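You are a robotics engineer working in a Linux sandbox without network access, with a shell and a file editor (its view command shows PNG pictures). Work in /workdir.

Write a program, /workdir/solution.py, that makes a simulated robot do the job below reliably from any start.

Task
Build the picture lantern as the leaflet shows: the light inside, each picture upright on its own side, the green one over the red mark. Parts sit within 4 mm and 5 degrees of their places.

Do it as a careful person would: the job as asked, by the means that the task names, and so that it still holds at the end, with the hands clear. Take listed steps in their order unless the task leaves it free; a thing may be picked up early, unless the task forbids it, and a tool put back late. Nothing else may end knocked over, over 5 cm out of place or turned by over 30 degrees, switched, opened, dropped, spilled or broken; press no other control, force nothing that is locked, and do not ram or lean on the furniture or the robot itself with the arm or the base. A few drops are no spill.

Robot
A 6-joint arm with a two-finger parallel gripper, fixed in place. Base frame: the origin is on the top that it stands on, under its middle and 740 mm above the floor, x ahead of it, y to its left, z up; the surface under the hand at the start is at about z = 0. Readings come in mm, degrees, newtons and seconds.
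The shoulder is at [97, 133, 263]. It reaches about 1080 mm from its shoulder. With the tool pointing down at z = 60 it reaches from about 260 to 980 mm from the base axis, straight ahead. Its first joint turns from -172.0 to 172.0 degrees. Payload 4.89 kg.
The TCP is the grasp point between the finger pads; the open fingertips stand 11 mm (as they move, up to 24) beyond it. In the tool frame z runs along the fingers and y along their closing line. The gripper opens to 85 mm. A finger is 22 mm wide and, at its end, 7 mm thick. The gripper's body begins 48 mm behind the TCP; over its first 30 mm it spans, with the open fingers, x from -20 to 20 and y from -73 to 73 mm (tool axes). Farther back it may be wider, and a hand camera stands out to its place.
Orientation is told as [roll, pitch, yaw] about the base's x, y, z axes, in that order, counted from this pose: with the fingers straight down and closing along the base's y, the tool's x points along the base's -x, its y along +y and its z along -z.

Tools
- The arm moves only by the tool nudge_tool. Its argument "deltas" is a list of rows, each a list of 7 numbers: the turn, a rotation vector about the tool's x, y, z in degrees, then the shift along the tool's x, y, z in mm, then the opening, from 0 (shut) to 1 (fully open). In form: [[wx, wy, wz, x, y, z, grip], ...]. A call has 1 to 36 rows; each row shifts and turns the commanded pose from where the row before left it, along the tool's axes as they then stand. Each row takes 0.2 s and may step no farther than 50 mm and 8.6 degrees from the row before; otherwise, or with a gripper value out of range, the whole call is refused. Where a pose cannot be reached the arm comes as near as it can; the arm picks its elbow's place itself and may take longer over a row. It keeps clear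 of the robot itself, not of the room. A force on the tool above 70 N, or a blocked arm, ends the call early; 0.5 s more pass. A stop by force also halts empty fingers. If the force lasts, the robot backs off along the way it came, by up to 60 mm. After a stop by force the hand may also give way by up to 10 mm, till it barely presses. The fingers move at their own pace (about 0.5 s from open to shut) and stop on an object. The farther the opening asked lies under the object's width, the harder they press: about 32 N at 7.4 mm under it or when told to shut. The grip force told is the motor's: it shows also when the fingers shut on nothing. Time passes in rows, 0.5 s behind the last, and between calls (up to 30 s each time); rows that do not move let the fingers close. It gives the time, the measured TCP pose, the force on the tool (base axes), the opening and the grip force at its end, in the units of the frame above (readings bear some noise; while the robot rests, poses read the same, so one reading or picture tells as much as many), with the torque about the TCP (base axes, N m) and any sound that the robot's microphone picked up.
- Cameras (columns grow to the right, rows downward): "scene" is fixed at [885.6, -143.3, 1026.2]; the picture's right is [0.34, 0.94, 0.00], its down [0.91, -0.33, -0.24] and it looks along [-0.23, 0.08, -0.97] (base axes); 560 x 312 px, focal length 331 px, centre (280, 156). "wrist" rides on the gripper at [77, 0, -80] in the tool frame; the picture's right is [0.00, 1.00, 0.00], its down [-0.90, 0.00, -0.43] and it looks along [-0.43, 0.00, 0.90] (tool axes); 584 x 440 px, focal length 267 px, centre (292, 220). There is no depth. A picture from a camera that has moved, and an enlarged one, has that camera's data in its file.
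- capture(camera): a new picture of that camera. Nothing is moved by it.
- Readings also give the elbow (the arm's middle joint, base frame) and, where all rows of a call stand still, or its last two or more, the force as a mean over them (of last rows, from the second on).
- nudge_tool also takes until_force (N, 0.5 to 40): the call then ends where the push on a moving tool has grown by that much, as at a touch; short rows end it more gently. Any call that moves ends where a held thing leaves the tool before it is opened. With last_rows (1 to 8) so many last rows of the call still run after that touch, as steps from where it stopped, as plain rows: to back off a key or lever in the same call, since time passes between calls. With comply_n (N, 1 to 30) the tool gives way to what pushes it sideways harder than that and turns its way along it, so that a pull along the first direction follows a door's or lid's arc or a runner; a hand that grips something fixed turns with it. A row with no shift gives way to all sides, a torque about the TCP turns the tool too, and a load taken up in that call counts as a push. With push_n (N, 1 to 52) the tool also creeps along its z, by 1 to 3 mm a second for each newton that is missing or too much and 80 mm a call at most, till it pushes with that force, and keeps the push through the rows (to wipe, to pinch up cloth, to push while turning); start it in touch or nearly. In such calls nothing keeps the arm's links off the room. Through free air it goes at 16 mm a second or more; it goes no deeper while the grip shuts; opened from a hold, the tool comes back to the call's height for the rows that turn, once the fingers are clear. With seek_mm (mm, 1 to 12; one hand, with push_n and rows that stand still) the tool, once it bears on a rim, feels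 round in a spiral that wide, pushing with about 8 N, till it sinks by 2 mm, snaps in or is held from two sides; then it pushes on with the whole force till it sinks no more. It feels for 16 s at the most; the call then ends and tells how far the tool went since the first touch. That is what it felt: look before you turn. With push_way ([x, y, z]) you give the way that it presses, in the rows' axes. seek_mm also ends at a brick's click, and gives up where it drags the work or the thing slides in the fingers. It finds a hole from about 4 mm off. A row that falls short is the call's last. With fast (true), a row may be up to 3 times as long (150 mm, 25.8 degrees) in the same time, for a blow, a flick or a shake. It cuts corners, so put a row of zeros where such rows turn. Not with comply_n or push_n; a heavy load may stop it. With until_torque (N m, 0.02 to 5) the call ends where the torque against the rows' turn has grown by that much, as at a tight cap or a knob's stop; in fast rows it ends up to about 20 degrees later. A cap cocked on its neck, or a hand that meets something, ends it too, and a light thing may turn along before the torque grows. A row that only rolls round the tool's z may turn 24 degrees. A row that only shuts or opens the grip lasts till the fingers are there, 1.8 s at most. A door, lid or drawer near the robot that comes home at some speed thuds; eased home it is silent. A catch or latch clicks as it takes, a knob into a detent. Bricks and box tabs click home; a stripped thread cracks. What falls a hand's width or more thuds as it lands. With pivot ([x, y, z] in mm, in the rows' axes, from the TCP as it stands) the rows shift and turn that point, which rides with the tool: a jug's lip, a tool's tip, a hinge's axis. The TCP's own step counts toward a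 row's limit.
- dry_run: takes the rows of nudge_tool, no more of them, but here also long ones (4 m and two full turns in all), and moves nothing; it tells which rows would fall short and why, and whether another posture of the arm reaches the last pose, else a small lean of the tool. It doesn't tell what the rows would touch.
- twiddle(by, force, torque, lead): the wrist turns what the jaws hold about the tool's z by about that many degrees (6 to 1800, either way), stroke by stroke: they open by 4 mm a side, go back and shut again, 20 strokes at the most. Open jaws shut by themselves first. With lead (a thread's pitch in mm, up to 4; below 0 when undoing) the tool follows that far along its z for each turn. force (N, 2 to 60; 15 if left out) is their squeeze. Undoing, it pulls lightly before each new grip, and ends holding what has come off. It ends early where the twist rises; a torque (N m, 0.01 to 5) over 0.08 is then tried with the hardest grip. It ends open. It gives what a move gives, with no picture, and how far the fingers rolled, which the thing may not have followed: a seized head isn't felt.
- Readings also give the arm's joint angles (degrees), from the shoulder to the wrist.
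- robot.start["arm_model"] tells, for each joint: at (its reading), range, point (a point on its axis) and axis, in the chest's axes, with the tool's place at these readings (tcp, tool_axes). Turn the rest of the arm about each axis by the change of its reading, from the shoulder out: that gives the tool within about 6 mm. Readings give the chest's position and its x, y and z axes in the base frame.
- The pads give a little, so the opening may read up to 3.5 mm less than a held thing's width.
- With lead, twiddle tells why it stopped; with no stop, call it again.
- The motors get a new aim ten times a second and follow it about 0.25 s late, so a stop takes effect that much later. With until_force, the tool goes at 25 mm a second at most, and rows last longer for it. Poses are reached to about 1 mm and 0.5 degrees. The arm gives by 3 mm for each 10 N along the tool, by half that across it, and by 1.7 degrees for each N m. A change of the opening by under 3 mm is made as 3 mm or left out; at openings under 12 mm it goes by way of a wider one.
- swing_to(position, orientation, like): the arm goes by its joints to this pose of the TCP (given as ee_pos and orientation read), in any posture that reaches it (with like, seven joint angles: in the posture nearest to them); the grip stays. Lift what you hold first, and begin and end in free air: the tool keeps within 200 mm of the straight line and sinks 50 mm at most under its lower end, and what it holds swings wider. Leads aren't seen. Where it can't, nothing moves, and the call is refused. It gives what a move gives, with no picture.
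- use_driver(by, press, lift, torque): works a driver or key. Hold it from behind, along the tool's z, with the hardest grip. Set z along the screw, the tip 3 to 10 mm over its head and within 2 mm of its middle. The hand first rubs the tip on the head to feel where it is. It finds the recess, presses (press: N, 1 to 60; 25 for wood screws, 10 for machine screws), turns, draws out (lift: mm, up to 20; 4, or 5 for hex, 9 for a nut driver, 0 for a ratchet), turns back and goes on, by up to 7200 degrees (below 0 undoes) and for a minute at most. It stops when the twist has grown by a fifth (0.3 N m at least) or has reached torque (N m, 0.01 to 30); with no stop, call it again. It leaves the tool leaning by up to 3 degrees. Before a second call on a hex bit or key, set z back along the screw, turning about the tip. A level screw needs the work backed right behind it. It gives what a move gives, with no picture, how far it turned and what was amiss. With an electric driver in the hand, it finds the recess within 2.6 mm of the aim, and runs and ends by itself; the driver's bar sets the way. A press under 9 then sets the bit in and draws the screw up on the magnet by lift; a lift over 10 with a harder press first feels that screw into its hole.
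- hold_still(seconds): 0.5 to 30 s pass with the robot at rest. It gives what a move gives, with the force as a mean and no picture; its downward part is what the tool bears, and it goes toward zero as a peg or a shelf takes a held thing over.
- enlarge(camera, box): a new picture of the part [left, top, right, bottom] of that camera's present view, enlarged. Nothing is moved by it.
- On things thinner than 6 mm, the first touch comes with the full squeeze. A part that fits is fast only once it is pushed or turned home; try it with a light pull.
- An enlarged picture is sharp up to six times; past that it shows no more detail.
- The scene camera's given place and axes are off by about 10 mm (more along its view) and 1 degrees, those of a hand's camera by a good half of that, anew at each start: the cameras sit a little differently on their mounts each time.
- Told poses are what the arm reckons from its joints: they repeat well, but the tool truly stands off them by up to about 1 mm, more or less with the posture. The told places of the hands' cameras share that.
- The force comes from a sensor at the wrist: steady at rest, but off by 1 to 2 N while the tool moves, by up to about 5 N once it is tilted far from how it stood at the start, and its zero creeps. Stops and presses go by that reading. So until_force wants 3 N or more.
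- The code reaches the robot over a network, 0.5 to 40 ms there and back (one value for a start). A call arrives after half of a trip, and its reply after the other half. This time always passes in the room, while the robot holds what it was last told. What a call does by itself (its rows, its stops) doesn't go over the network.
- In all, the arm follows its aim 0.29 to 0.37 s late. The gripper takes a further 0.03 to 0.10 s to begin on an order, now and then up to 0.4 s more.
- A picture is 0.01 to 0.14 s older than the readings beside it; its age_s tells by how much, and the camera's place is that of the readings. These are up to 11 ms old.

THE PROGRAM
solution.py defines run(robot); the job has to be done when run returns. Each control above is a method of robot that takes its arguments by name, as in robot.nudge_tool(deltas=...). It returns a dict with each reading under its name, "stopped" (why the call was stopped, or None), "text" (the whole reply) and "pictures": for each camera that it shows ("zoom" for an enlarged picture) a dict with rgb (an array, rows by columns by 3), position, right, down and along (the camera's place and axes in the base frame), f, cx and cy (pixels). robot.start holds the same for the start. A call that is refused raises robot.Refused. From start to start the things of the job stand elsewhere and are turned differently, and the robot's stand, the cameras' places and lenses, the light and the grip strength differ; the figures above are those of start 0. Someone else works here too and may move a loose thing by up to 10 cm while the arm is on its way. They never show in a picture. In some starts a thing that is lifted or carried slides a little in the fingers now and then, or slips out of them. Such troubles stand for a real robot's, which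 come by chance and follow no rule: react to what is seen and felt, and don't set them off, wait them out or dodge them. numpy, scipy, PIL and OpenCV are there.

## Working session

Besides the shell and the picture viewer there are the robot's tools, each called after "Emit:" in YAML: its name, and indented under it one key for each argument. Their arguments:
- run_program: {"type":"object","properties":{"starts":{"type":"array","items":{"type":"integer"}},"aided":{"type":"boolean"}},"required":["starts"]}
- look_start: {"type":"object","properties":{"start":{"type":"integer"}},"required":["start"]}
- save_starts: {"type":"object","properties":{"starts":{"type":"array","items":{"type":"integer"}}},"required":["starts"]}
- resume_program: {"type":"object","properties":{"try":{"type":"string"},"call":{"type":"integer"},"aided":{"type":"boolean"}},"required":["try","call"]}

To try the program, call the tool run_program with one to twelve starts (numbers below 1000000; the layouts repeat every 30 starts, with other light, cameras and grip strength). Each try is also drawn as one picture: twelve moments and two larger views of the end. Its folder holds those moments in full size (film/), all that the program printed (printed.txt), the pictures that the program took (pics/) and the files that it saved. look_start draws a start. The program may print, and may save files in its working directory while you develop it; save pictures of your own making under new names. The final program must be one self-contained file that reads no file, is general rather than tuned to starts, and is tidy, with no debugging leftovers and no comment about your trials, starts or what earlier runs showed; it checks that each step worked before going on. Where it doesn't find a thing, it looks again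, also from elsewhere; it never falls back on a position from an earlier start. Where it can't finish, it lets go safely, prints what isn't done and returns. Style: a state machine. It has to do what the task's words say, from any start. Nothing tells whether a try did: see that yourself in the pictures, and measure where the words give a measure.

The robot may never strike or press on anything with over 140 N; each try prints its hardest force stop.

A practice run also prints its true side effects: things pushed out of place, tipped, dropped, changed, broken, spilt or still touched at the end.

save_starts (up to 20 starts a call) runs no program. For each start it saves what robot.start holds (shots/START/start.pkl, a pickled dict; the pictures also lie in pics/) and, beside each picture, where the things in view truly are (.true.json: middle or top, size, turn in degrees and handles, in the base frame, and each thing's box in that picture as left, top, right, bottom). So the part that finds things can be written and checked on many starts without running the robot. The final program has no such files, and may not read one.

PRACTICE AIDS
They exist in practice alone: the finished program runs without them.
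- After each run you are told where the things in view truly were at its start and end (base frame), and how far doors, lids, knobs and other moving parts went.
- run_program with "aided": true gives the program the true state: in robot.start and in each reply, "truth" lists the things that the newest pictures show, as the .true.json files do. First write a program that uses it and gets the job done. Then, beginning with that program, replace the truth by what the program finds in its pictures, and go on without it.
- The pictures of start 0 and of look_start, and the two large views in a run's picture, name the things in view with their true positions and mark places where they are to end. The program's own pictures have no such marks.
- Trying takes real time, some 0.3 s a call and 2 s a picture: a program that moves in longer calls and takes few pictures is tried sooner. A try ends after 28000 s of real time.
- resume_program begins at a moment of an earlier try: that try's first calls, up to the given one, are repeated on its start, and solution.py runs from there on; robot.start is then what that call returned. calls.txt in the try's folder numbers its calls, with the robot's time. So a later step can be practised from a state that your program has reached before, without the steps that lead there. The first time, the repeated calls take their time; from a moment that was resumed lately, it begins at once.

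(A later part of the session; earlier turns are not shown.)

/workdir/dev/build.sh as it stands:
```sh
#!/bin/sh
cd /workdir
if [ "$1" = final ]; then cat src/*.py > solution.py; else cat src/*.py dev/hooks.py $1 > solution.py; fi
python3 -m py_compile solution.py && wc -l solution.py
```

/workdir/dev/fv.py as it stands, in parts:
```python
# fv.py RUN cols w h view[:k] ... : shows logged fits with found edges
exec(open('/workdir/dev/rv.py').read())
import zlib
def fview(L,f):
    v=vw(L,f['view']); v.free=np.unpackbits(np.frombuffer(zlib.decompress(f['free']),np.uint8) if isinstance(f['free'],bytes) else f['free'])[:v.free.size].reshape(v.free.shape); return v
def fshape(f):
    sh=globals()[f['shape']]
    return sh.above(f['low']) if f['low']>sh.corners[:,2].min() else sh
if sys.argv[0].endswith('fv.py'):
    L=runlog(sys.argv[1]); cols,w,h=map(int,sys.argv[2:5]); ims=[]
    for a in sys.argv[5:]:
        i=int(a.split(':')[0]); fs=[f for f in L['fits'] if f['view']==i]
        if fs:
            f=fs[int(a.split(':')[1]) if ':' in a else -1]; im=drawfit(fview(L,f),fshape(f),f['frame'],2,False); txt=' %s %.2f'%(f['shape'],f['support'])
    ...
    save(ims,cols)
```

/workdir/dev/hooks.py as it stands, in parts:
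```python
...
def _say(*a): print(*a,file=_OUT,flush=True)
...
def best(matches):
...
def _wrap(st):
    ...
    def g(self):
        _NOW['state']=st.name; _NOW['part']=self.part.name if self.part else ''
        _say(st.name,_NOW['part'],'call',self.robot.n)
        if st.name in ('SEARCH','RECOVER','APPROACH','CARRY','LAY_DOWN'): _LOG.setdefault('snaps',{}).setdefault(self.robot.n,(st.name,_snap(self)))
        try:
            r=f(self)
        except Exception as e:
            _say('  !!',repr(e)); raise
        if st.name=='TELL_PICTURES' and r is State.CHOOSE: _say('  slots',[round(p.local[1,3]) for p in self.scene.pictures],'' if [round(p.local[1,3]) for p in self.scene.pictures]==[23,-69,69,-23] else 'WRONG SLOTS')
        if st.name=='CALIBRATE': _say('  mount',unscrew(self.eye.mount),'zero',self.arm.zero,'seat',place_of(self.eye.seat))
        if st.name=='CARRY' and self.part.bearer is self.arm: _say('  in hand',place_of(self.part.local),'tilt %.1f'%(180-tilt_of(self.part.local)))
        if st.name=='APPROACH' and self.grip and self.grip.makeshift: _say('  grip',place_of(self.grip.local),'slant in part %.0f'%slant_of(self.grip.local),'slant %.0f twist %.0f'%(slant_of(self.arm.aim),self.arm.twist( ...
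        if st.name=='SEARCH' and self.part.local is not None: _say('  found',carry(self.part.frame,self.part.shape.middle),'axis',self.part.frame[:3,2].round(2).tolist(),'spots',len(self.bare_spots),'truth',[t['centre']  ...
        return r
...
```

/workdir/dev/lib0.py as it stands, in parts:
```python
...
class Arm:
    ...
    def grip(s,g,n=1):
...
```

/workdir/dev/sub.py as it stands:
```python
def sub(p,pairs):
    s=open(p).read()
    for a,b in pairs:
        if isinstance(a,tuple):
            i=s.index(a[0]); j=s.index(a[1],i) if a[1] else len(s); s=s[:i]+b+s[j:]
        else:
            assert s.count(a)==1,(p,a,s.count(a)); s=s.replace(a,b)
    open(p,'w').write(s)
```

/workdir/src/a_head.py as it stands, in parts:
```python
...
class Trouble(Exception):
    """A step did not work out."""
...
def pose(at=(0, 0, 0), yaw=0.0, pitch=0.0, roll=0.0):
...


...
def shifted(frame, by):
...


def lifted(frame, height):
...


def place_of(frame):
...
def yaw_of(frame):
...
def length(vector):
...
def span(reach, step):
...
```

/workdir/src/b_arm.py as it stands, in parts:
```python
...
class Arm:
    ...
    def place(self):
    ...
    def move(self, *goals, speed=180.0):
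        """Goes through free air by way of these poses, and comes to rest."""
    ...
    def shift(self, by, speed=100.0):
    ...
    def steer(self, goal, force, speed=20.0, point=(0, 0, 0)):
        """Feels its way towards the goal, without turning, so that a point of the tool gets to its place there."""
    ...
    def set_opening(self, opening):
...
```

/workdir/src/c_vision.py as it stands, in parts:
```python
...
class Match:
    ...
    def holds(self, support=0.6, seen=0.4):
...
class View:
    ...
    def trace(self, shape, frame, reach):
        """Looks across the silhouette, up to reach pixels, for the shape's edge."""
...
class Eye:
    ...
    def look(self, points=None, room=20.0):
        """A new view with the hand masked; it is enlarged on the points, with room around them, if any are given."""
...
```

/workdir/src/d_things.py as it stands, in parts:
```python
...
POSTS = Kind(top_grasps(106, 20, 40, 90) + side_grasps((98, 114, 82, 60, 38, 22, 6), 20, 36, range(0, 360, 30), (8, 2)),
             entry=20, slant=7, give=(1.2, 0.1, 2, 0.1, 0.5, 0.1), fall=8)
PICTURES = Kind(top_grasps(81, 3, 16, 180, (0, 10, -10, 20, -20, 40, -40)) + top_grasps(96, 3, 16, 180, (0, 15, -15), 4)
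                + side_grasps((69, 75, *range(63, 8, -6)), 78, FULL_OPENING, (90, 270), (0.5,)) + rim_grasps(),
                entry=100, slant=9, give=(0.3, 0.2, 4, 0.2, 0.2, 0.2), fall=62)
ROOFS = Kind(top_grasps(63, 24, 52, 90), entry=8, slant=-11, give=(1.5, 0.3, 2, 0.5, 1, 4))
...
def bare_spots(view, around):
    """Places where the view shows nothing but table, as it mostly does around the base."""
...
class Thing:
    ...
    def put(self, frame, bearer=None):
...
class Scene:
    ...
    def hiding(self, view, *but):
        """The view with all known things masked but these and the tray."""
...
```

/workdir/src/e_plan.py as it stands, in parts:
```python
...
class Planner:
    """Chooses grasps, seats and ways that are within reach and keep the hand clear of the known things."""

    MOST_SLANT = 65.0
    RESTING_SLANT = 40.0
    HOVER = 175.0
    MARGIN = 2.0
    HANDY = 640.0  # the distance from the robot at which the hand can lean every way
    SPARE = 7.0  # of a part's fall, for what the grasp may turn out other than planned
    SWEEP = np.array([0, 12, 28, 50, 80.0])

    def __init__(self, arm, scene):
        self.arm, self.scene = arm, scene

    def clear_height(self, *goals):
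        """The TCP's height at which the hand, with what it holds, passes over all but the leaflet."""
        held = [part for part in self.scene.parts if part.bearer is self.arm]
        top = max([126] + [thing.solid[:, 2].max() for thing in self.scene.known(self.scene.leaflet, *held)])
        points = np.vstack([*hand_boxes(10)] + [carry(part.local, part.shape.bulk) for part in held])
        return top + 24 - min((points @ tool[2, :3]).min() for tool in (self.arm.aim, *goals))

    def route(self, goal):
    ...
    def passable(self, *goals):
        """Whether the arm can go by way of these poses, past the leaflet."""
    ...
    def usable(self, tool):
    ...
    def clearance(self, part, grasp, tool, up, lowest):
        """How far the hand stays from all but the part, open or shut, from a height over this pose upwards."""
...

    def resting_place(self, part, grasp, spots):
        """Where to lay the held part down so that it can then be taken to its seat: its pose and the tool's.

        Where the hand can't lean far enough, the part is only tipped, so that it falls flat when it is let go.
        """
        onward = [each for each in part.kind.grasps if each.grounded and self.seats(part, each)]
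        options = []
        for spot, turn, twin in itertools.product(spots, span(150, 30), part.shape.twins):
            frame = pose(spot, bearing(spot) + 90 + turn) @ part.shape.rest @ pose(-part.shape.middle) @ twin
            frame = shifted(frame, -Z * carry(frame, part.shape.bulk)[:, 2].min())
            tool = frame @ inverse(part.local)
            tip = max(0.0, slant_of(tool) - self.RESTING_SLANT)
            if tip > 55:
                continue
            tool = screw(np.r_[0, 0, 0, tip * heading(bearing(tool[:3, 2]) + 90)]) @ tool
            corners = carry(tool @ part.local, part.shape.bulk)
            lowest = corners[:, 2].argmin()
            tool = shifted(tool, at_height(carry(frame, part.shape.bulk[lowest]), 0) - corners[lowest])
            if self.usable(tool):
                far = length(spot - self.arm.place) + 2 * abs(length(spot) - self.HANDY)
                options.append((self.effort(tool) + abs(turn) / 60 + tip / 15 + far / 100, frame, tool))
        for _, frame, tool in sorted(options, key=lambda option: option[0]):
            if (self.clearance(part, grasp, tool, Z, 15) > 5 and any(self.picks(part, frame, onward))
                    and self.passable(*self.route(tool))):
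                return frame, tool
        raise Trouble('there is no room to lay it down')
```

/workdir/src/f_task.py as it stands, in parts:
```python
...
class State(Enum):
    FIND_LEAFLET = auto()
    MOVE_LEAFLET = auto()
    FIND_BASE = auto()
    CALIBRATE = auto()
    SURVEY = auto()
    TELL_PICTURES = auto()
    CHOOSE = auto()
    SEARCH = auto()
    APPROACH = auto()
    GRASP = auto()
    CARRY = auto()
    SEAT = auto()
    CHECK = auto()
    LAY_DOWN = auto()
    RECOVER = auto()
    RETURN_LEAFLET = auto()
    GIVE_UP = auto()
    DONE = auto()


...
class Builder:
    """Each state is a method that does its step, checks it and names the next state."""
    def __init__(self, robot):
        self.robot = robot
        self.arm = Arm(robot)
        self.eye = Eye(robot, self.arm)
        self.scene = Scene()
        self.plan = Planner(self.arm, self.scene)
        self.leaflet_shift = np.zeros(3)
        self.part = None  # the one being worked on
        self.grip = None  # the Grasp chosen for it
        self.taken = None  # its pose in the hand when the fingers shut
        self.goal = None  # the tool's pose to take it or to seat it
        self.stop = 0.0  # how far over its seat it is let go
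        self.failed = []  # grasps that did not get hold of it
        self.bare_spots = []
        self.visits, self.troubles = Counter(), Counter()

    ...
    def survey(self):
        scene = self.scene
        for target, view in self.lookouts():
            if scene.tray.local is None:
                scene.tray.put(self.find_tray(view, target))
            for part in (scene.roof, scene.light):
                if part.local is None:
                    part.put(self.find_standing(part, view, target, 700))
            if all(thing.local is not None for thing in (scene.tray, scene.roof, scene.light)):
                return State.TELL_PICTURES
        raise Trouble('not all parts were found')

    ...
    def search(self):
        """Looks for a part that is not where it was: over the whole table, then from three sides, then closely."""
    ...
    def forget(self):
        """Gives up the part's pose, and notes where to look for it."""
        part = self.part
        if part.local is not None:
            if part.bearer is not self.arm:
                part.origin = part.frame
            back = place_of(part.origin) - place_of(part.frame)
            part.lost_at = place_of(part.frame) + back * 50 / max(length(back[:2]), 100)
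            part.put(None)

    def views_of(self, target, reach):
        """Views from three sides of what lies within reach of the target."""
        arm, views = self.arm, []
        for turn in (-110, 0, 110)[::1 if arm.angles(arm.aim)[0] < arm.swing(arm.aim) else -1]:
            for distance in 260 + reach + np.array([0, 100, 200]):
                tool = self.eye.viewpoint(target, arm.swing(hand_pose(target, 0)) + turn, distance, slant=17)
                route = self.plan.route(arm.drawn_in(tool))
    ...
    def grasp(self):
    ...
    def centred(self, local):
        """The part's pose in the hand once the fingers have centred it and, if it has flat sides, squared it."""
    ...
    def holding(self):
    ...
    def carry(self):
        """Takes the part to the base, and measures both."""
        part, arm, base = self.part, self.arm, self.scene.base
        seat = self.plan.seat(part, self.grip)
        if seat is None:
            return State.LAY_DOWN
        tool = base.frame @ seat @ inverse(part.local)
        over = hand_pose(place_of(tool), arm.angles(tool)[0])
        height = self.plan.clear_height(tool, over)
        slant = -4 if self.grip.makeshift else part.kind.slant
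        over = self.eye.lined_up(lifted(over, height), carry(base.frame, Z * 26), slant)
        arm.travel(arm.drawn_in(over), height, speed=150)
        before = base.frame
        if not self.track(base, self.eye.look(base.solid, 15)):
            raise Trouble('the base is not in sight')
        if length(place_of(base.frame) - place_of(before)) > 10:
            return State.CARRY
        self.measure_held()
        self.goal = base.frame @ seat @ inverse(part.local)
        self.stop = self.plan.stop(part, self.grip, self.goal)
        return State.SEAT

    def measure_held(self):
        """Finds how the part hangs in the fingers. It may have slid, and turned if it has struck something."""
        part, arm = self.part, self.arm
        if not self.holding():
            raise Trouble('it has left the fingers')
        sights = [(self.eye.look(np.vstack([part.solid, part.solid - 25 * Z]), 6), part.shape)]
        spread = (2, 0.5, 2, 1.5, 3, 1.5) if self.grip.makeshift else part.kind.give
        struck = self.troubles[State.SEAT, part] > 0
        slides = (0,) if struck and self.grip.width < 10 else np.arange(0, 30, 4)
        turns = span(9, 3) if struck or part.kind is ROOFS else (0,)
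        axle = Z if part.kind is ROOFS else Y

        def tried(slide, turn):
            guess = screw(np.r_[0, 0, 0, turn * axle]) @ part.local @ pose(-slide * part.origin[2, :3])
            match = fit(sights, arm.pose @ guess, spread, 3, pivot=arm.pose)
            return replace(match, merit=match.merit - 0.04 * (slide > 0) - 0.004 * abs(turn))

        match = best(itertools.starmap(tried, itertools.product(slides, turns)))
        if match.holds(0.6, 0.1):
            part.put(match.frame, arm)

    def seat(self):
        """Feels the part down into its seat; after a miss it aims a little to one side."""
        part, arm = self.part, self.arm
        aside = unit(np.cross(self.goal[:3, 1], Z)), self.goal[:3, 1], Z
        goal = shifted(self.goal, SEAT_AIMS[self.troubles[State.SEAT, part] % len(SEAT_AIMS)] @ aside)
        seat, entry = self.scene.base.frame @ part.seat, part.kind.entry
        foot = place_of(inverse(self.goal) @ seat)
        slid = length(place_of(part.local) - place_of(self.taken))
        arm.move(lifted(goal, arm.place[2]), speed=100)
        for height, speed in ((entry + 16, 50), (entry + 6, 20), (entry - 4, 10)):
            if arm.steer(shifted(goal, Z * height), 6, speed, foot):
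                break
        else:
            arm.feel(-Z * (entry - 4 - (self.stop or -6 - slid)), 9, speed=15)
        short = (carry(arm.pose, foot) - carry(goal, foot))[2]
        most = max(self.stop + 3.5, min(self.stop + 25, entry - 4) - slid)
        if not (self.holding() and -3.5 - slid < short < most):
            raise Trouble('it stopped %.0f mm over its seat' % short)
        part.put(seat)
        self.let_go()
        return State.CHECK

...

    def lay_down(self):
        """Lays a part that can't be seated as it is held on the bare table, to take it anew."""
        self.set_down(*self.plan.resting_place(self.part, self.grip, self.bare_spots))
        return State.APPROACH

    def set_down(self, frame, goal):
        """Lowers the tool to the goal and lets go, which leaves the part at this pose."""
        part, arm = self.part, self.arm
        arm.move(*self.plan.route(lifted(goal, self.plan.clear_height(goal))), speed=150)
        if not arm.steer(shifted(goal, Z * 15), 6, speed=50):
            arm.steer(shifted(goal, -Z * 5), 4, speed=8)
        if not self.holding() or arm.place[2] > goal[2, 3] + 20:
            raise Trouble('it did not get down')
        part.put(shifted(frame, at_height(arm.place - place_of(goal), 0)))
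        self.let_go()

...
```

View /workdir/runs/028_start129/film.png

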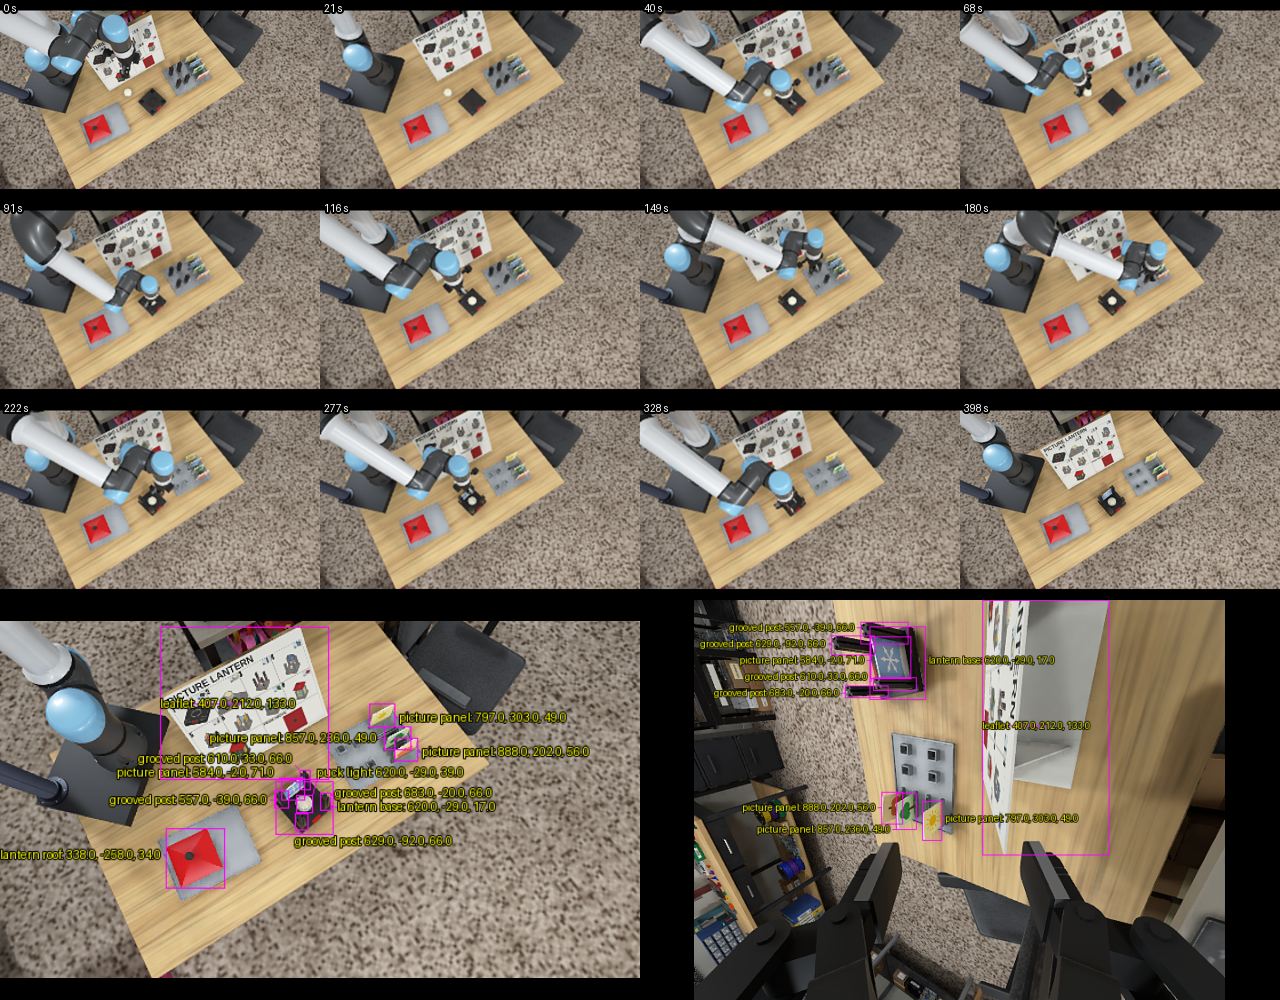

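```bash
cd /workdir; python3 dev/fv2.py 3 600 450 028_start129:38 028_start129:37 028_start129:41 028_start129:47 028_start129:53 028_start128:38
```

```text
(no output)
```

View /workdir/dev/m.png

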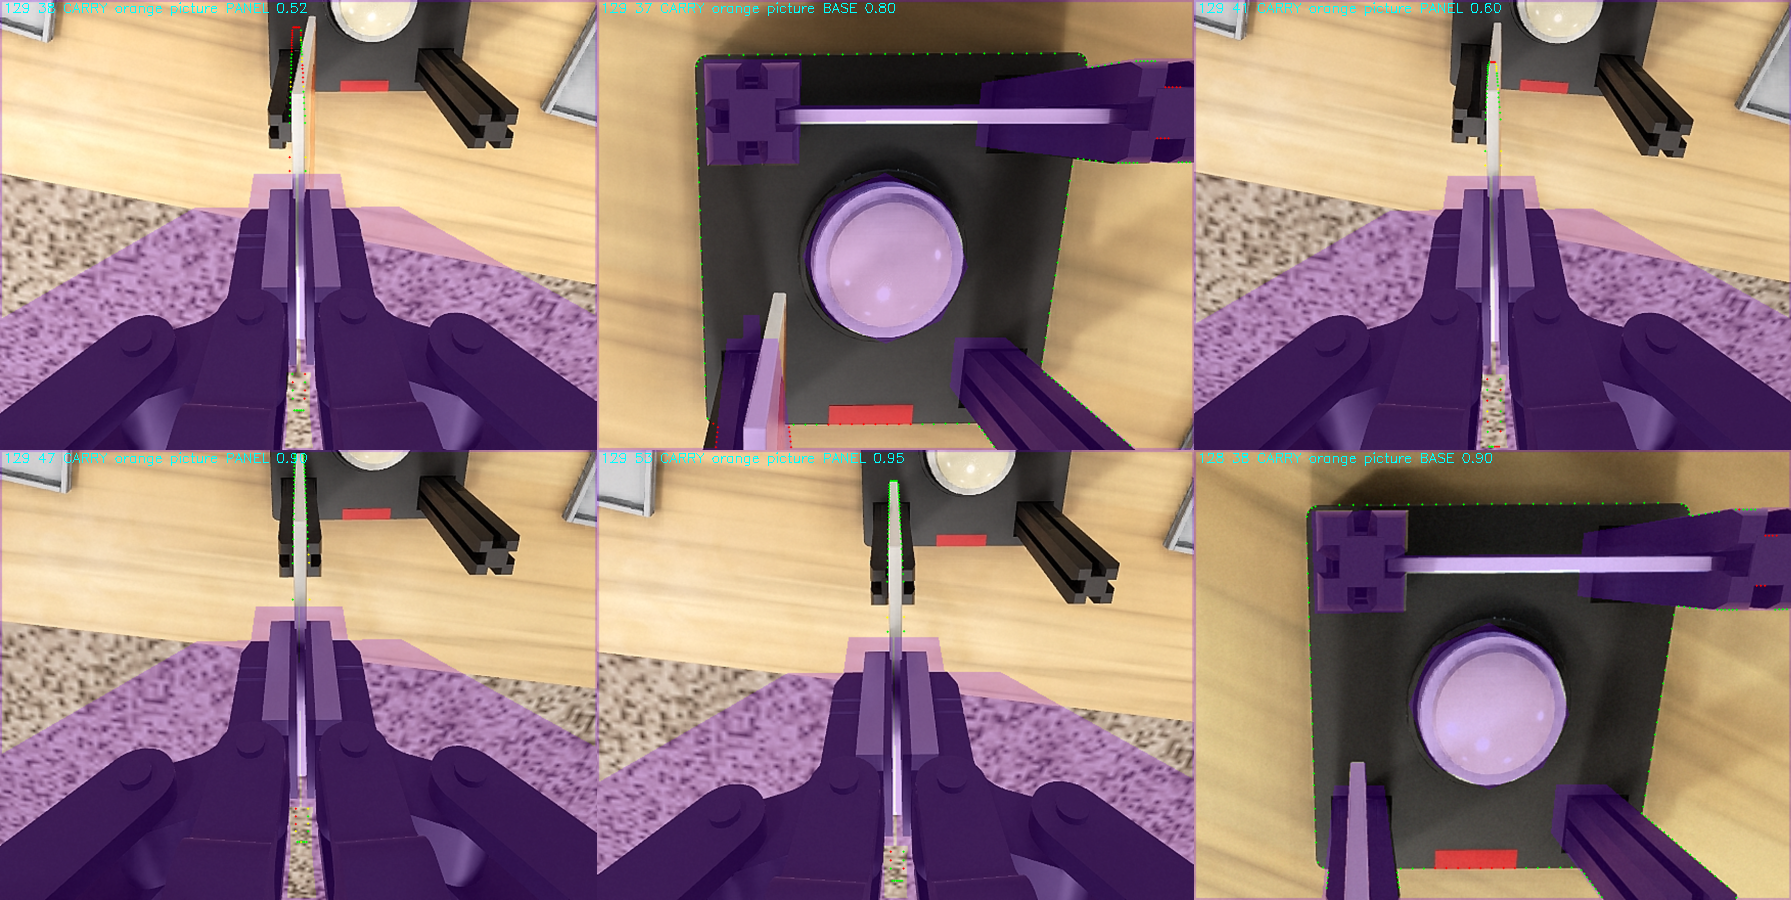

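```bash
cd /workdir; cat > dev/t35.py <<'E'
import glob,re,sys,collections
n=collections.Counter()
for d in sorted(glob.glob('runs/0*_start*')):
    if d[5:8]<'013': continue
    try: T=open(d+'/trace.txt').read().split('\n')
    except: continue
    part=None; first=False; 
    for i,l in enumerate(T):
        m=re.match(r'(GRASP|CARRY|SEAT) (.*) call',l)
        if m:
            if m[1]=='GRASP': first=True
            part=m[2]
        if l.startswith('  in hand') and first:
            first=False
            v=[float(x) for x in re.search(r'\[(.*)\]',l)[1].split()]
            kind='picture' if 'picture' in part else part.split()[0]
            fit=next(x for x in T[i::-1] if x.startswith('    fit'))
            sup=float(re.search(r'sup (\S+)',fit)[1])
            nom=dict(picture=81,post=106,light=30,roof=63)[kind]
            nxt=next((x for x in T[i+2:] if x.startswith('  !!') or re.match('[A-Z]',x)),'')
            n[kind]+=1
            if (abs(v[2]-nom)>3.5 or sup<0.7 or nxt.startswith('  !!')):
                print(d[5:],part,v,l.split('tilt')[1],'sup',sup,nxt[:60])
print(n)
E
python3 dev/t35.py
```

```text
013_start30 post 1 [0.1, -0.0, 106.1]  0.1 sup 0.51   !! Trouble('it stopped 15 mm over its seat')
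013_start37 orange picture [14.5, -0.0, 78.8]  10.1 sup 0.63 CHECK orange picture call 173
013_start49 roof [0.4, 0.0, 59.8]  0.3 sup 0.77   !! Trouble('the base is not in sight')
013_start55 post 2 [-3.5, -0.0, 107.0]  1.5 sup 0.68 CHECK post 2 call 102
014_start31 light [1.8, -1.2, 31.7]  2.4 sup 0.91   !! Trouble('it stopped 6 mm over its seat')
014_start40 blue picture [-1.9, -0.3, 93.4]  0.8 sup 0.92 CHECK blue picture call 155
015_start43 post 1 [-1.0, -0.9, 106.2]  0.6 sup 0.92   !! Trouble('it stopped 18 mm over its seat')
015_start45 roof [-0.2, 0.2, 63.5]  0.2 sup 0.34 CHECK roof call 235
015_start48 post 1 [-4.9, -0.2, 108.6]  2.3 sup 0.73   !! Trouble('it stopped 17 mm over its seat')
018_start60 orange picture [-12.7, -0.0, 9.1]  120.3 sup 1.0 APPROACH orange picture call 279
018_start60 orange picture [47.2, -0.6, 70.0]  45.4 sup 0.8   !! Trouble('it stopped 64 mm over its seat')
018_start60 yellow picture [48.1, -0.5, 67.6]  45.5 sup 0.75 CHECK yellow picture call 365
018_start60 green picture [50.4, -0.0, -11.8]  120.1 sup 0.97 APPROACH green picture call 418
018_start60 green picture [45.9, 0.0, 68.4]  45.1 sup 0.72 CARRY green picture call 463
018_start64 blue picture [26.3, 0.5, 68.4]  30.9 sup 0.98 CHECK blue picture call 234
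018_start64 green picture [-19.1, -0.0, 9.3]  105.0 sup 0.9 APPROACH green picture call 329
018_start64 green picture [46.6, 0.0, 68.3]  45.1 sup 0.66   !! Trouble('the base is not in sight')
018_start65 post 2 [32.5, 1.6, 49.0]  59.8 sup 0.94   !! Trouble('it stopped 19 mm over its seat')
018_start65 post 3 [-1.4, 1.0, 106.0]  0.2 sup 0.91   !! Trouble('it stopped 20 mm over its seat')
018_start67 blue picture [19.4, 0.0, 8.3]  104.9 sup 0.96 APPROACH blue picture call 206
018_start69 post 1 [1.1, -0.9, 109.8]  0.2 sup 0.92 CHECK post 1 call 73
018_start69 orange picture [-54.6, 0.0, -2.3]  105.3 sup 0.95 APPROACH orange picture call 240
018_start69 orange picture [46.8, 0.8, 69.7]  45.4 sup 0.89   !! Trouble('it stopped 64 mm over its seat')
018_start69 green picture [-11.6, 0.0, 9.7]  120.0 sup 1.0 APPROACH green picture call 374
018_start69 green picture [45.7, 0.0, 68.8]  45.0 sup 0.68 CARRY green picture call 393
019_start72 post 4 [0.7, 0.9, 125.8]  0.1 sup 0.92 CHECK post 4 call 181
019_start72 orange picture [1.6, 1.0, 97.6]  0.6 sup 0.81 CHECK orange picture call 223
019_start74 blue picture [-18.1, 0.0, 59.4]  30.1 sup 1.0   !! Trouble('there is no room to lay it down')
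019_start75 blue picture [-3.0, -0.8, 106.1]  1.0 sup 0.97   !! Trouble('it stopped 73 mm over its seat')
019_start77 post 1 [43.7, -0.1, 77.8]  43.6 sup 0.97 CHECK post 1 call 159
019_start81 blue picture [27.1, -0.4, 76.5]  31.0 sup 1.0 CHECK blue picture call 221
019_start81 green picture [-66.6, -0.6, 53.3]  60.2 sup 0.8 CHECK green picture call 318
019_start81 roof [-0.4, -0.2, 63.0]  0.2 sup 0.29   !! Trouble('it stopped 8 mm over its seat')
020_start82 post 2 [29.3, 0.1, 2.9]  119.6 sup 0.83 CHECK post 2 call 135
020_start82 yellow picture [51.1, -2.2, 75.0]  44.9 sup 0.73 CHECK yellow picture call 354
020_start82 blue picture [-25.4, -0.0, 7.6]  104.8 sup 1.0 APPROACH blue picture call 417
020_start82 blue picture [-63.8, 0.1, 53.8]  60.9 sup 0.99 CHECK blue picture call 439
020_start84 post 1 [73.6, -0.3, 90.4]  45.3 sup 0.99 CHECK post 1 call 116
020_start84 orange picture [46.9, -0.6, 63.8]  47.0 sup 0.7 CHECK orange picture call 293
020_start84 yellow picture [-21.7, 0.0, 19.5]  74.9 sup 0.9 APPROACH yellow picture call 344
020_start84 yellow picture [33.2, 0.2, 85.1]  30.7 sup 0.62 CHECK yellow picture call 366
020_start85 yellow picture [-73.1, -0.0, -5.7]  105.1 sup 0.76 APPROACH yellow picture call 290
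020_start85 yellow picture [52.2, 0.1, 73.9]  45.5 sup 0.94 CHECK yellow picture call 312
020_start85 green picture [-46.6, -0.0, -26.1]  135.1 sup 0.95 APPROACH green picture call 363
020_start85 green picture [51.3, -0.8, 73.0]  45.9 sup 0.79 CHECK green picture call 386
020_start86 orange picture [-0.4, 0.2, 85.3]  0.2 sup 0.68 CHECK orange picture call 264
020_start86 green picture [8.8, -0.0, 10.8]  104.8 sup 1.0 APPROACH green picture call 411
020_start86 green picture [33.5, 1.1, 86.7]  30.1 sup 0.98 CHECK green picture call 433
020_start87 light [0.5, 0.0, 29.9]  0.2 sup 0.16 CHECK light call 73
020_start87 light [-2.0, -0.3, 32.1]  0.3 sup 0.89   !! Trouble('it stopped 9 mm over its seat')
020_start88 post 1 [55.4, -0.0, 49.7]  59.7 sup 0.85 CHECK post 1 call 105
020_start88 orange picture [32.2, -0.0, 5.3]  104.9 sup 1.0 APPROACH orange picture call 307
020_start91 post 2 [-101.2, -0.4, 77.8]  64.7 sup 0.89   !! Trouble('it stopped 15 mm over its seat')
020_start91 orange picture [-18.2, 0.1, 60.7]  30.5 sup 0.67 CHECK orange picture call 256
028_start122 blue picture [53.7, 0.7, 71.8]  46.6 sup 1.0 CHECK blue picture call 198
028_start122 orange picture [0.4, -0.1, 85.3]  0.1 sup 0.98 CHECK orange picture call 220
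028_start129 orange picture [-0.5, -0.0, 81.2]  0.3 sup 0.52   !! Trouble('it stopped 27 mm over its seat')
Counter({'post': 236, 'picture': 194, 'light': 66, 'roof': 26})
```

```bash
cd /workdir; python3 - <<'E'
exec(open('dev/sub.py').read())
sub('src/e_plan.py',[
("""    SWEEP = np.array""","""    SLIDE = 33.0  # how far a part can slide down between the fingers and still be held
    SWEEP = np.array"""),
("return top + 24 - min(","return top + (self.SLIDE + 10 if held else 24) - min("),
("""    def resting_place(""",'''    def standing_place(self, part, grasp, spots):
        """The nearest pose at which the held part can stand on the table, turned as it is now."""
        for spot in sorted(spots, key=lambda spot: length(spot - self.arm.place)):
            frame = pose(spot, yaw_of(part.frame))
            tool = frame @ grasp.local
            if self.usable(tool) and self.clearance(part, grasp, tool, Z, 0) > 5 and self.passable(*self.route(tool)):
                return frame
        raise Trouble('there is no room to stand it')

    def resting_place('''),
])
sub('src/f_task.py',[
("    LAY_DOWN = auto()\n","    REGRIP = auto()\n    LAY_DOWN = auto()\n"),
("""        self.goal = None  #""","""        self.struck = False  # whether it has met anything since then
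        self.goal = None  #"""),
("""(scene.tray, scene.roof, scene.light)):
""","""(scene.tray, scene.roof, scene.light)):
                self.bare_spots = bare_spots(scene.hiding(view), place_of(scene.base.frame))
"""),
("""        part.origin = part.frame
        part.put(part.frame, arm)
        part.local = self.taken = self.centred(part.local)
        arm.shift(Z * 25, speed=40)
        return State.CARRY
""","""        part.origin = part.frame
        return self.lift(part.frame)

    def lift(self, frame):
        \"\"\"Takes up the part that the fingers have shut on at this pose.\"\"\"
        self.part.put(frame, self.arm)
        self.part.local = self.taken = self.centred(self.part.local)
        self.struck = False
        self.arm.shift(Z * 25, speed=40)
        return State.CARRY
"""),
("""        self.measure_held()
""","""        sure = self.measure_held() and not self.struck
        if not sure and self.grip.width < 10 and self.visits[State.REGRIP, part] < 4:
            return State.REGRIP
"""),
('''"""Finds how the part hangs in the fingers. It may have slid, and turned if it has struck something."""''',
 '''"""Notes how the part, which may have slid or been knocked askew, hangs; tells whether that was seen."""'''),
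("""        struck = self.troubles[State.SEAT, part] > 0
        slides = (0,) if struck and self.grip.width < 10 else np.arange(0, 30, 4)
        turns = span(9, 3) if struck or part.kind is ROOFS else (0,)
""","""        slides = (0,) if self.struck and self.grip.width < 10 else np.arange(0, self.plan.SLIDE, 4)
        turns = span(9, 3) if self.struck or part.kind is ROOFS else (0,)
"""),
("""            part.put(match.frame, arm)

    def seat(self):""","""            part.put(match.frame, arm)
        return match.holds(0.6, 0.1)

    def seat(self):"""),
("""        arm.move(lifted(goal, arm.place[2]), speed=100)
""","""        self.struck = True
        arm.move(lifted(goal, arm.place[2]), speed=100)
"""),
("min(self.stop + 25, entry - 4)","min(self.stop + self.plan.SLIDE, entry - 4)"),
("""    def lay_down(self):""",'''    def regrip(self):
        """Stands a picture on the table between the loosened fingers, which squares it, and takes it anew."""
        part, arm = self.part, self.arm
        frame = self.plan.standing_place(part, self.grip, self.bare_spots)
        goal = frame @ self.grip.local
        arm.move(*self.plan.route(shifted(goal, Z * (self.plan.SLIDE + 15))), speed=150)
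        if not arm.steer(shifted(goal, -Z * 10), 6, speed=10):
            raise Trouble('it did not get down')
        arm.set_opening(self.grip.opening)
        arm.steer(goal, 6)
        arm.set_opening(0)
        if not self.holding():
            raise Trouble('it is not between the fingers')
        sights = [(self.eye.look(carry(frame, part.shape.bulk), 20), part.shape)]
        match = best(fit(sights, frame @ pose(aside * X), (2, 1, 0, 0.2, 0, 0.3), 3) for aside in span(15, 3))
        return self.lift(match.frame if match.holds(0.6, 0.1) else frame)

    def lay_down(self):'''),
("goal[2, 3] + 20:","goal[2, 3] + self.plan.SLIDE + 15:"),
])
E
cat > dev/slide.py <<'E'
_g=Builder.grasp; _s=Builder.seat; _DONE=set()
def _grasp(self):
    p=self.part
    if p.name not in _DONE and p.kind in (PICTURES,POSTS) and p.name not in ('post 1','post 2'):
        _DONE.add(p.name); s=_RNG.uniform(12,28)*(_RNG.random()<0.75); _say('  FORCED SLIDE',s)
        self.goal=shifted(self.goal,Z*s); p.put(shifted(p.frame,Z*s),p.bearer)
    return _g(self)
def _seat(self):
    p=self.part
    if (p.name,1) not in _DONE and p.kind is PICTURES:
        _DONE.add((p.name,1))
        if _RNG.random()<0.6:
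            d=self.goal[:3,_RNG.integers(2)]*_RNG.choice([-4,4]); _say('  FORCED MISS',d); self.goal=shifted(self.goal,d)
    return _s(self)
Builder.grasp=_grasp; Builder.seat=_seat
E
awk 'length>120' src/*.py; dev/build.sh dev/slide.py; cat dev/summ.py
```

```text
        return top + (self.SLIDE + 10 if held else 24) - min((points @ tool[2, :3]).min() for tool in (self.arm.aim, *goals))
1890 solution.py
# summ.py RUNPREFIX : compact story of each recovery
import sys,glob,re
for d in sorted(glob.glob('/workdir/runs/%s*'%sys.argv[1])):
    out=[];on=False
    for l in open(d+'/trace.txt'):
        m=re.match(r'([A-Z_]+) (.*) call (\d+)',l)
        if m:
            st,part,call=m.groups()
            if st=='SEARCH' and not on: on=True; out.append('\n   %s#%s'%(part,call))
            if on and st not in('RECOVER','CHOOSE'): out.append({'SEARCH':'S','APPROACH':'A','GRASP':'G','CARRY':'C','SEAT':'T','CHECK':'K','LAY_DOWN':'L'}.get(st,st))
            if on and st=='CHOOSE' and out[-1]=='K': on=False
            if st in('GIVE_UP',): on=False
        elif on and l.startswith('  !!'): out.append('!')
        elif on and l.startswith('  found'): out.append(re.sub(r' +',' ',l.split('spots')[0][8:]).replace('axis ','').strip())
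    print(d[-7:],re.sub(r'(A ){4,}','A… ',re.sub(r'(C ! ){3,}','C!… ',' '.join(out))))
```

```bash
cd /workdir; python3 - <<'E'
exec(open('dev/sub.py').read())
sub('src/e_plan.py',[
("""        return top + (self.SLIDE + 10 if held else 24) - min((points @ tool[2, :3]).min() for tool in (self.arm.aim, *goals))""",
"""        lowest = min((points @ tool[2, :3]).min() for tool in (self.arm.aim, *goals))
        return top + (self.SLIDE + 10 if held else 24) - lowest"""),
])
E
sed -i "s/'LAY_DOWN':'L'/'LAY_DOWN':'L','REGRIP':'R'/" dev/summ.py; sed -i "s/('SEARCH','RECOVER','APPROACH','CARRY','LAY_DOWN')/('SEARCH','RECOVER','APPROACH','CARRY','LAY_DOWN','REGRIP')/" dev/hooks.py; awk 'length>120' src/*.py; dev/build.sh dev/slide.py
```

```text
1891 solution.py
```

Emit:
run_program:
  starts: [129,124,128,127,122,14]
  aided: true

```text
start 129: the program ran to its end; ended at 797 s after 454 calls; force stops 0; side effects: none; picture: runs/029_start129/film.png
truly, at the start (base frame, mm): lantern base middle [620.0, -24.0, 17.0], turned 58.0 degrees; puck light middle [455.0, 1.0, 13.0], turned 44.0 degrees; lantern roof middle [338.0, -258.0, 34.0], turned 39.0 degrees; grooved post middle [693.0, 177.0, 64.0], turned 42.0 degrees; picture panel middle [828.0, 268.0, 49.0], turned 42.0 degrees; grooved post middle [736.0, 216.0, 64.0], turned 42.0 degrees; picture panel middle [890.0, 200.0, 49.0], turned 42.0 degrees; grooved post middle [754.0, 110.0, 64.0], turned 42.0 degrees; picture panel middle [797.0, 302.0, 49.0], turned 42.0 degrees; grooved post middle [797.0, 149.0, 64.0], turned 42.0 degrees; picture panel middle [858.0, 235.0, 49.0], turned 42.0 degrees; leaflet middle [416.0, 204.0, 133.0], turned 45.0 degrees; lantern roof tray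 middle [372.0, -229.0, 5.0], turned 39.0 degrees
truly, at the end (base frame, mm): lantern base middle [620.0, -24.0, 17.0], turned 58.0 degrees; lantern roof middle [620.0, -24.0, 148.0], turned 58.0 degrees; picture panel middle [582.0, 0.0, 71.0], turned -122.0 degrees; grooved post middle [682.0, -9.0, 66.0], turned -32.0 degrees; grooved post middle [558.0, -39.0, 66.0], turned -122.0 degrees; grooved post middle [606.0, 38.0, 66.0], turned 58.0 degrees; leaflet middle [407.0, 215.0, 133.0], turned 44.0 degrees
CARRY (orange picture): a move ended early (stopped in row 13: the held thing left the tool; the commanded pose is now the measured one)
SEAT (orange picture): it stopped 100 mm over its seat
SEAT (orange picture): it stopped 101 mm over its seat
SEAT (yellow picture): it stopped 103 mm over its seat
CARRY (green picture): a move ended early (stopped in row 10: the held thing left the tool; the commanded pose is now the measured one)
GRASP (green picture): a move ended early (stopped in row 15: the arm was blocked (upper arm on something outside); the commanded pose is now the measured one)
GRASP (green picture): a move ended early (stopped in row 14: the arm was blocked (upper arm on something outside); the commanded pose is now the measured one)
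SEAT (green picture): it stopped 100 mm over its seat
The lantern is built.
calls 454 pictures 103 real s 887

start 124: the program ran to its end; ended at 522 s after 328 calls; force stops 0; side effects: none; picture: runs/029_start124/film.png
truly, at the start (base frame, mm): lantern base middle [682.0, 62.0, 17.0], turned 81.0 degrees; puck light middle [711.0, -133.0, 13.0], turned 92.0 degrees; lantern roof middle [411.0, -199.0, 34.0], turned 46.0 degrees; grooved post middle [755.0, 234.0, 64.0], turned 43.0 degrees; picture panel middle [889.0, 326.0, 49.0], turned 43.0 degrees; grooved post middle [798.0, 273.0, 64.0], turned 43.0 degrees; picture panel middle [952.0, 259.0, 49.0], turned 43.0 degrees; grooved post middle [816.0, 168.0, 64.0], turned 43.0 degrees; picture panel middle [858.0, 360.0, 49.0], turned 43.0 degrees; grooved post middle [859.0, 207.0, 64.0], turned 43.0 degrees; picture panel middle [919.0, 294.0, 49.0], turned 43.0 degrees; label printer lid middle [243.0, 648.0, 279.0], turned to -0.0 degrees (shut 0.0, open 92.0); leaflet middle [454.0, 234.0, 133.0], turned 39.0 degrees; label printer middle [216.0, 672.0, 195.0], turned -135.0 degrees
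truly, at the end (base frame, mm): lantern base middle [682.0, 62.0, 17.0], turned 81.0 degrees; lantern roof middle [682.0, 62.0, 148.0], turned 81.0 degrees; picture panel middle [638.0, 69.0, 71.0], turned -99.0 degrees; grooved post middle [733.0, 99.0, 66.0], turned -9.0 degrees; picture panel middle [676.0, 18.0, 71.0], turned -9.0 degrees; grooved post middle [630.0, 24.0, 66.0], turned -99.0 degrees; picture panel middle [690.0, 106.0, 71.0], turned -9.0 degrees; grooved post middle [644.0, 113.0, 66.0], turned 81.0 degrees; leaflet middle [451.0, 237.0, 133.0], turned 37.0 degrees; label printer lid middle [243.0, 648.0, 279.0], turned to -0.0 degrees (shut 0.0, open 92.0); label printer middle [216.0, 672.0, 195.0], turned -135.0 degrees
truly, parts that move: label printer lid turns from 0 (shut) to 92 (open) degrees: -0 at the start, -0 to -0 on the way, -0 at the end
SEAT (blue picture): it stopped 98 mm over its seat
SEAT (yellow picture): it stopped 96 mm over its seat
SEAT (yellow picture): it stopped 84 mm over its seat
The lantern is built.
calls 328 pictures 69 real s 592

start 128: the program ran to its end; ended at 481 s after 306 calls; force stops 0; side effects: none; picture: runs/029_start128/film.png
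truly, at the start (base frame, mm): lantern base middle [467.0, -297.0, 17.0], turned 23.0 degrees; puck light middle [652.0, -485.0, 13.0], turned 73.0 degrees; lantern roof middle [139.0, -298.0, 34.0], turned -4.0 degrees; grooved post middle [697.0, -276.0, 64.0], turned 1.0 degrees; picture panel middle [858.0, -295.0, 49.0], turned 1.0 degrees; grooved post middle [755.0, -274.0, 64.0], turned 1.0 degrees; picture panel middle [860.0, -387.0, 49.0], turned 1.0 degrees; grooved post middle [699.0, -366.0, 64.0], turned 1.0 degrees; picture panel middle [857.0, -249.0, 49.0], turned 1.0 degrees; grooved post middle [757.0, -364.0, 64.0], turned 1.0 degrees; picture panel middle [859.0, -339.0, 49.0], turned 1.0 degrees; leaflet middle [517.0, -21.0, 133.0], turned 7.0 degrees; label printer middle [627.0, 422.0, 195.0], turned -180.0 degrees
truly, at the end (base frame, mm): lantern base middle [467.0, -297.0, 17.0], turned 23.0 degrees; lantern roof middle [468.0, -297.0, 148.0], turned 23.0 degrees; grooved post middle [443.0, -356.0, 66.0], turned -67.0 degrees; picture panel middle [449.0, -255.0, 71.0], turned -156.0 degrees; grooved post middle [526.0, -320.0, 66.0], turned -67.0 degrees; picture panel middle [509.0, -279.0, 71.0], turned 113.0 degrees; grooved post middle [490.0, -237.0, 66.0], turned 24.0 degrees; picture panel middle [485.0, -338.0, 71.0], turned 23.0 degrees; leaflet middle [517.0, -19.0, 133.0], turned 7.0 degrees; label printer middle [627.0, 422.0, 195.0], turned -180.0 degrees
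SEAT (orange picture): it stopped 102 mm over its seat
SEAT (yellow picture): it stopped 93 mm over its seat
The lantern is built.
calls 306 pictures 65 real s 531

start 127: the program ran to its end; ended at 485 s after 309 calls; force stops 0; side effects: none; picture: runs/029_start127/film.png
truly, at the start (base frame, mm): lantern base middle [598.0, 86.0, 17.0], turned 75.0 degrees; puck light middle [462.0, -60.0, 17.0], turned 4.0 degrees; lantern roof middle [365.0, -145.0, 34.0], turned 50.0 degrees; grooved post middle [737.0, 299.0, 64.0], turned 38.0 degrees; picture panel middle [878.0, 381.0, 49.0], turned 38.0 degrees; grooved post middle [782.0, 335.0, 64.0], turned 38.0 degrees; picture panel middle [934.0, 308.0, 49.0], turned 38.0 degrees; grooved post middle [792.0, 229.0, 64.0], turned 38.0 degrees; picture panel middle [849.0, 417.0, 49.0], turned 38.0 degrees; grooved post middle [838.0, 264.0, 64.0], turned 38.0 degrees; picture panel middle [905.0, 346.0, 49.0], turned 38.0 degrees; lantern roof tray middle [394.0, -111.0, 5.0], turned 50.0 degrees
truly, at the end (base frame, mm): lantern base middle [598.0, 86.0, 17.0], turned 75.0 degrees; lantern roof middle [599.0, 86.0, 148.0], turned 75.0 degrees; grooved post middle [631.0, 31.0, 66.0], turned -14.0 degrees; grooved post middle [653.0, 119.0, 66.0], turned -15.0 degrees; picture panel middle [642.0, 75.0, 71.0], turned 75.0 degrees; leaflet middle [446.0, 316.0, 133.0], turned 51.0 degrees; lantern roof tray middle [394.0, -111.0, 5.0], turned 50.0 degrees; lantern panel tray middle [840.0, 322.0, 11.0], turned 38.0 degrees
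SEAT (blue picture): it stopped 100 mm over its seat
SEAT (yellow picture): it stopped 100 mm over its seat
SEAT (green picture): it stopped 100 mm over its seat
The lantern is built.
calls 309 pictures 67 real s 554

start 122: the program ran to its end; ended at 570 s after 338 calls; force stops 0; side effects: none; picture: runs/029_start122/film.png
truly, at the start (base frame, mm): lantern base middle [562.0, -37.0, 17.0], turned 65.0 degrees; puck light middle [354.0, -204.0, 17.0], turned 62.0 degrees; lantern roof middle [269.0, -296.0, 34.0], turned 40.0 degrees; grooved post middle [652.0, 122.0, 64.0], turned 48.0 degrees; picture panel middle [776.0, 227.0, 49.0], turned 48.0 degrees; grooved post middle [690.0, 165.0, 64.0], turned 48.0 degrees; picture panel middle [845.0, 166.0, 49.0], turned 48.0 degrees; grooved post middle [719.0, 62.0, 64.0], turned 48.0 degrees; picture panel middle [741.0, 257.0, 49.0], turned 48.0 degrees; grooved post middle [758.0, 105.0, 64.0], turned 48.0 degrees; picture panel middle [809.0, 198.0, 49.0], turned 48.0 degrees; leaflet middle [358.0, 181.0, 133.0], turned 53.0 degrees; lantern panel tray middle [749.0, 163.0, 11.0], turned 48.0 degrees
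truly, at the end (base frame, mm): lantern base middle [562.0, -37.0, 17.0], turned 65.0 degrees; lantern roof middle [562.0, -37.0, 148.0], turned 65.0 degrees; picture panel middle [520.0, -19.0, 71.0], turned -115.0 degrees; grooved post middle [621.0, -15.0, 66.0], turned 65.0 degrees; grooved post middle [502.0, -59.0, 66.0], turned -115.0 degrees; picture panel middle [581.0, 4.0, 71.0], turned -25.0 degrees; grooved post middle [539.0, 23.0, 66.0], turned 155.0 degrees; picture panel middle [603.0, -56.0, 71.0], turned 65.0 degrees; label printer lid middle [137.0, 542.0, 279.0], turned to -0.0 degrees (shut 0.0, open 92.0); leaflet middle [355.0, 184.0, 133.0], turned 52.0 degrees; label printer middle [110.0, 566.0, 195.0], turned -135.0 degrees
truly, parts that move: label printer lid turns from 0 (shut) to 92 (open) degrees: -0 at the start, -0 to -0 on the way, -0 at the end
CARRY (light): a move ended early (stopped in row 6: the held thing left the tool; the commanded pose is now the measured one)
CARRY (orange picture): a move ended early (stopped in row 10: the held thing left the tool; the commanded pose is now the measured one)
SEAT (orange picture): it stopped 100 mm over its seat
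The lantern is built.
calls 338 pictures 72 real s 613

start 14: the program ran to its end; ended at 481 s after 303 calls; force stops 0; side effects: none; picture: runs/029_start14/film.png
truly, at the start (base frame, mm): lantern base middle [613.0, 18.0, 17.0], turned 24.0 degrees; puck light middle [486.0, -120.0, 17.0], turned 47.0 degrees; lantern roof middle [389.0, -217.0, 34.0], turned 57.0 degrees; grooved post middle [714.0, 191.0, 64.0], turned 45.0 degrees; picture panel middle [844.0, 289.0, 49.0], turned 45.0 degrees; grooved post middle [755.0, 232.0, 64.0], turned 45.0 degrees; picture panel middle [909.0, 224.0, 49.0], turned 45.0 degrees; grooved post middle [778.0, 127.0, 64.0], turned 45.0 degrees; picture panel middle [812.0, 321.0, 49.0], turned 45.0 degrees; grooved post middle [819.0, 168.0, 64.0], turned 45.0 degrees; picture panel middle [875.0, 258.0, 49.0], turned 45.0 degrees; lantern roof tray middle [414.0, -179.0, 5.0], turned 57.0 degrees; leaflet middle [438.0, 238.0, 133.0], turned 44.0 degrees
truly, at the end (base frame, mm): lantern base middle [613.0, 18.0, 17.0], turned 24.0 degrees; lantern roof middle [613.0, 18.0, 148.0], turned 114.0 degrees; picture panel middle [595.0, 59.0, 71.0], turned -156.0 degrees; grooved post middle [554.0, 41.0, 66.0], turned 114.0 degrees; grooved post middle [636.0, 78.0, 66.0], turned 24.0 degrees; label printer lid middle [208.0, 613.0, 279.0], turned to -0.0 degrees (shut 0.0, open 92.0); leaflet middle [428.0, 246.0, 133.0], turned 43.0 degrees; label printer middle [180.0, 636.0, 195.0], turned -135.0 degrees
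truly, parts that move: label printer lid turns from 0 (shut) to 92 (open) degrees: -0 at the start, -0 to -0 on the way, -0 at the end
SEAT (blue picture): it stopped 96 mm over its seat
SEAT (orange picture): it stopped 100 mm over its seat
The lantern is built.
calls 303 pictures 64 real s 548
```

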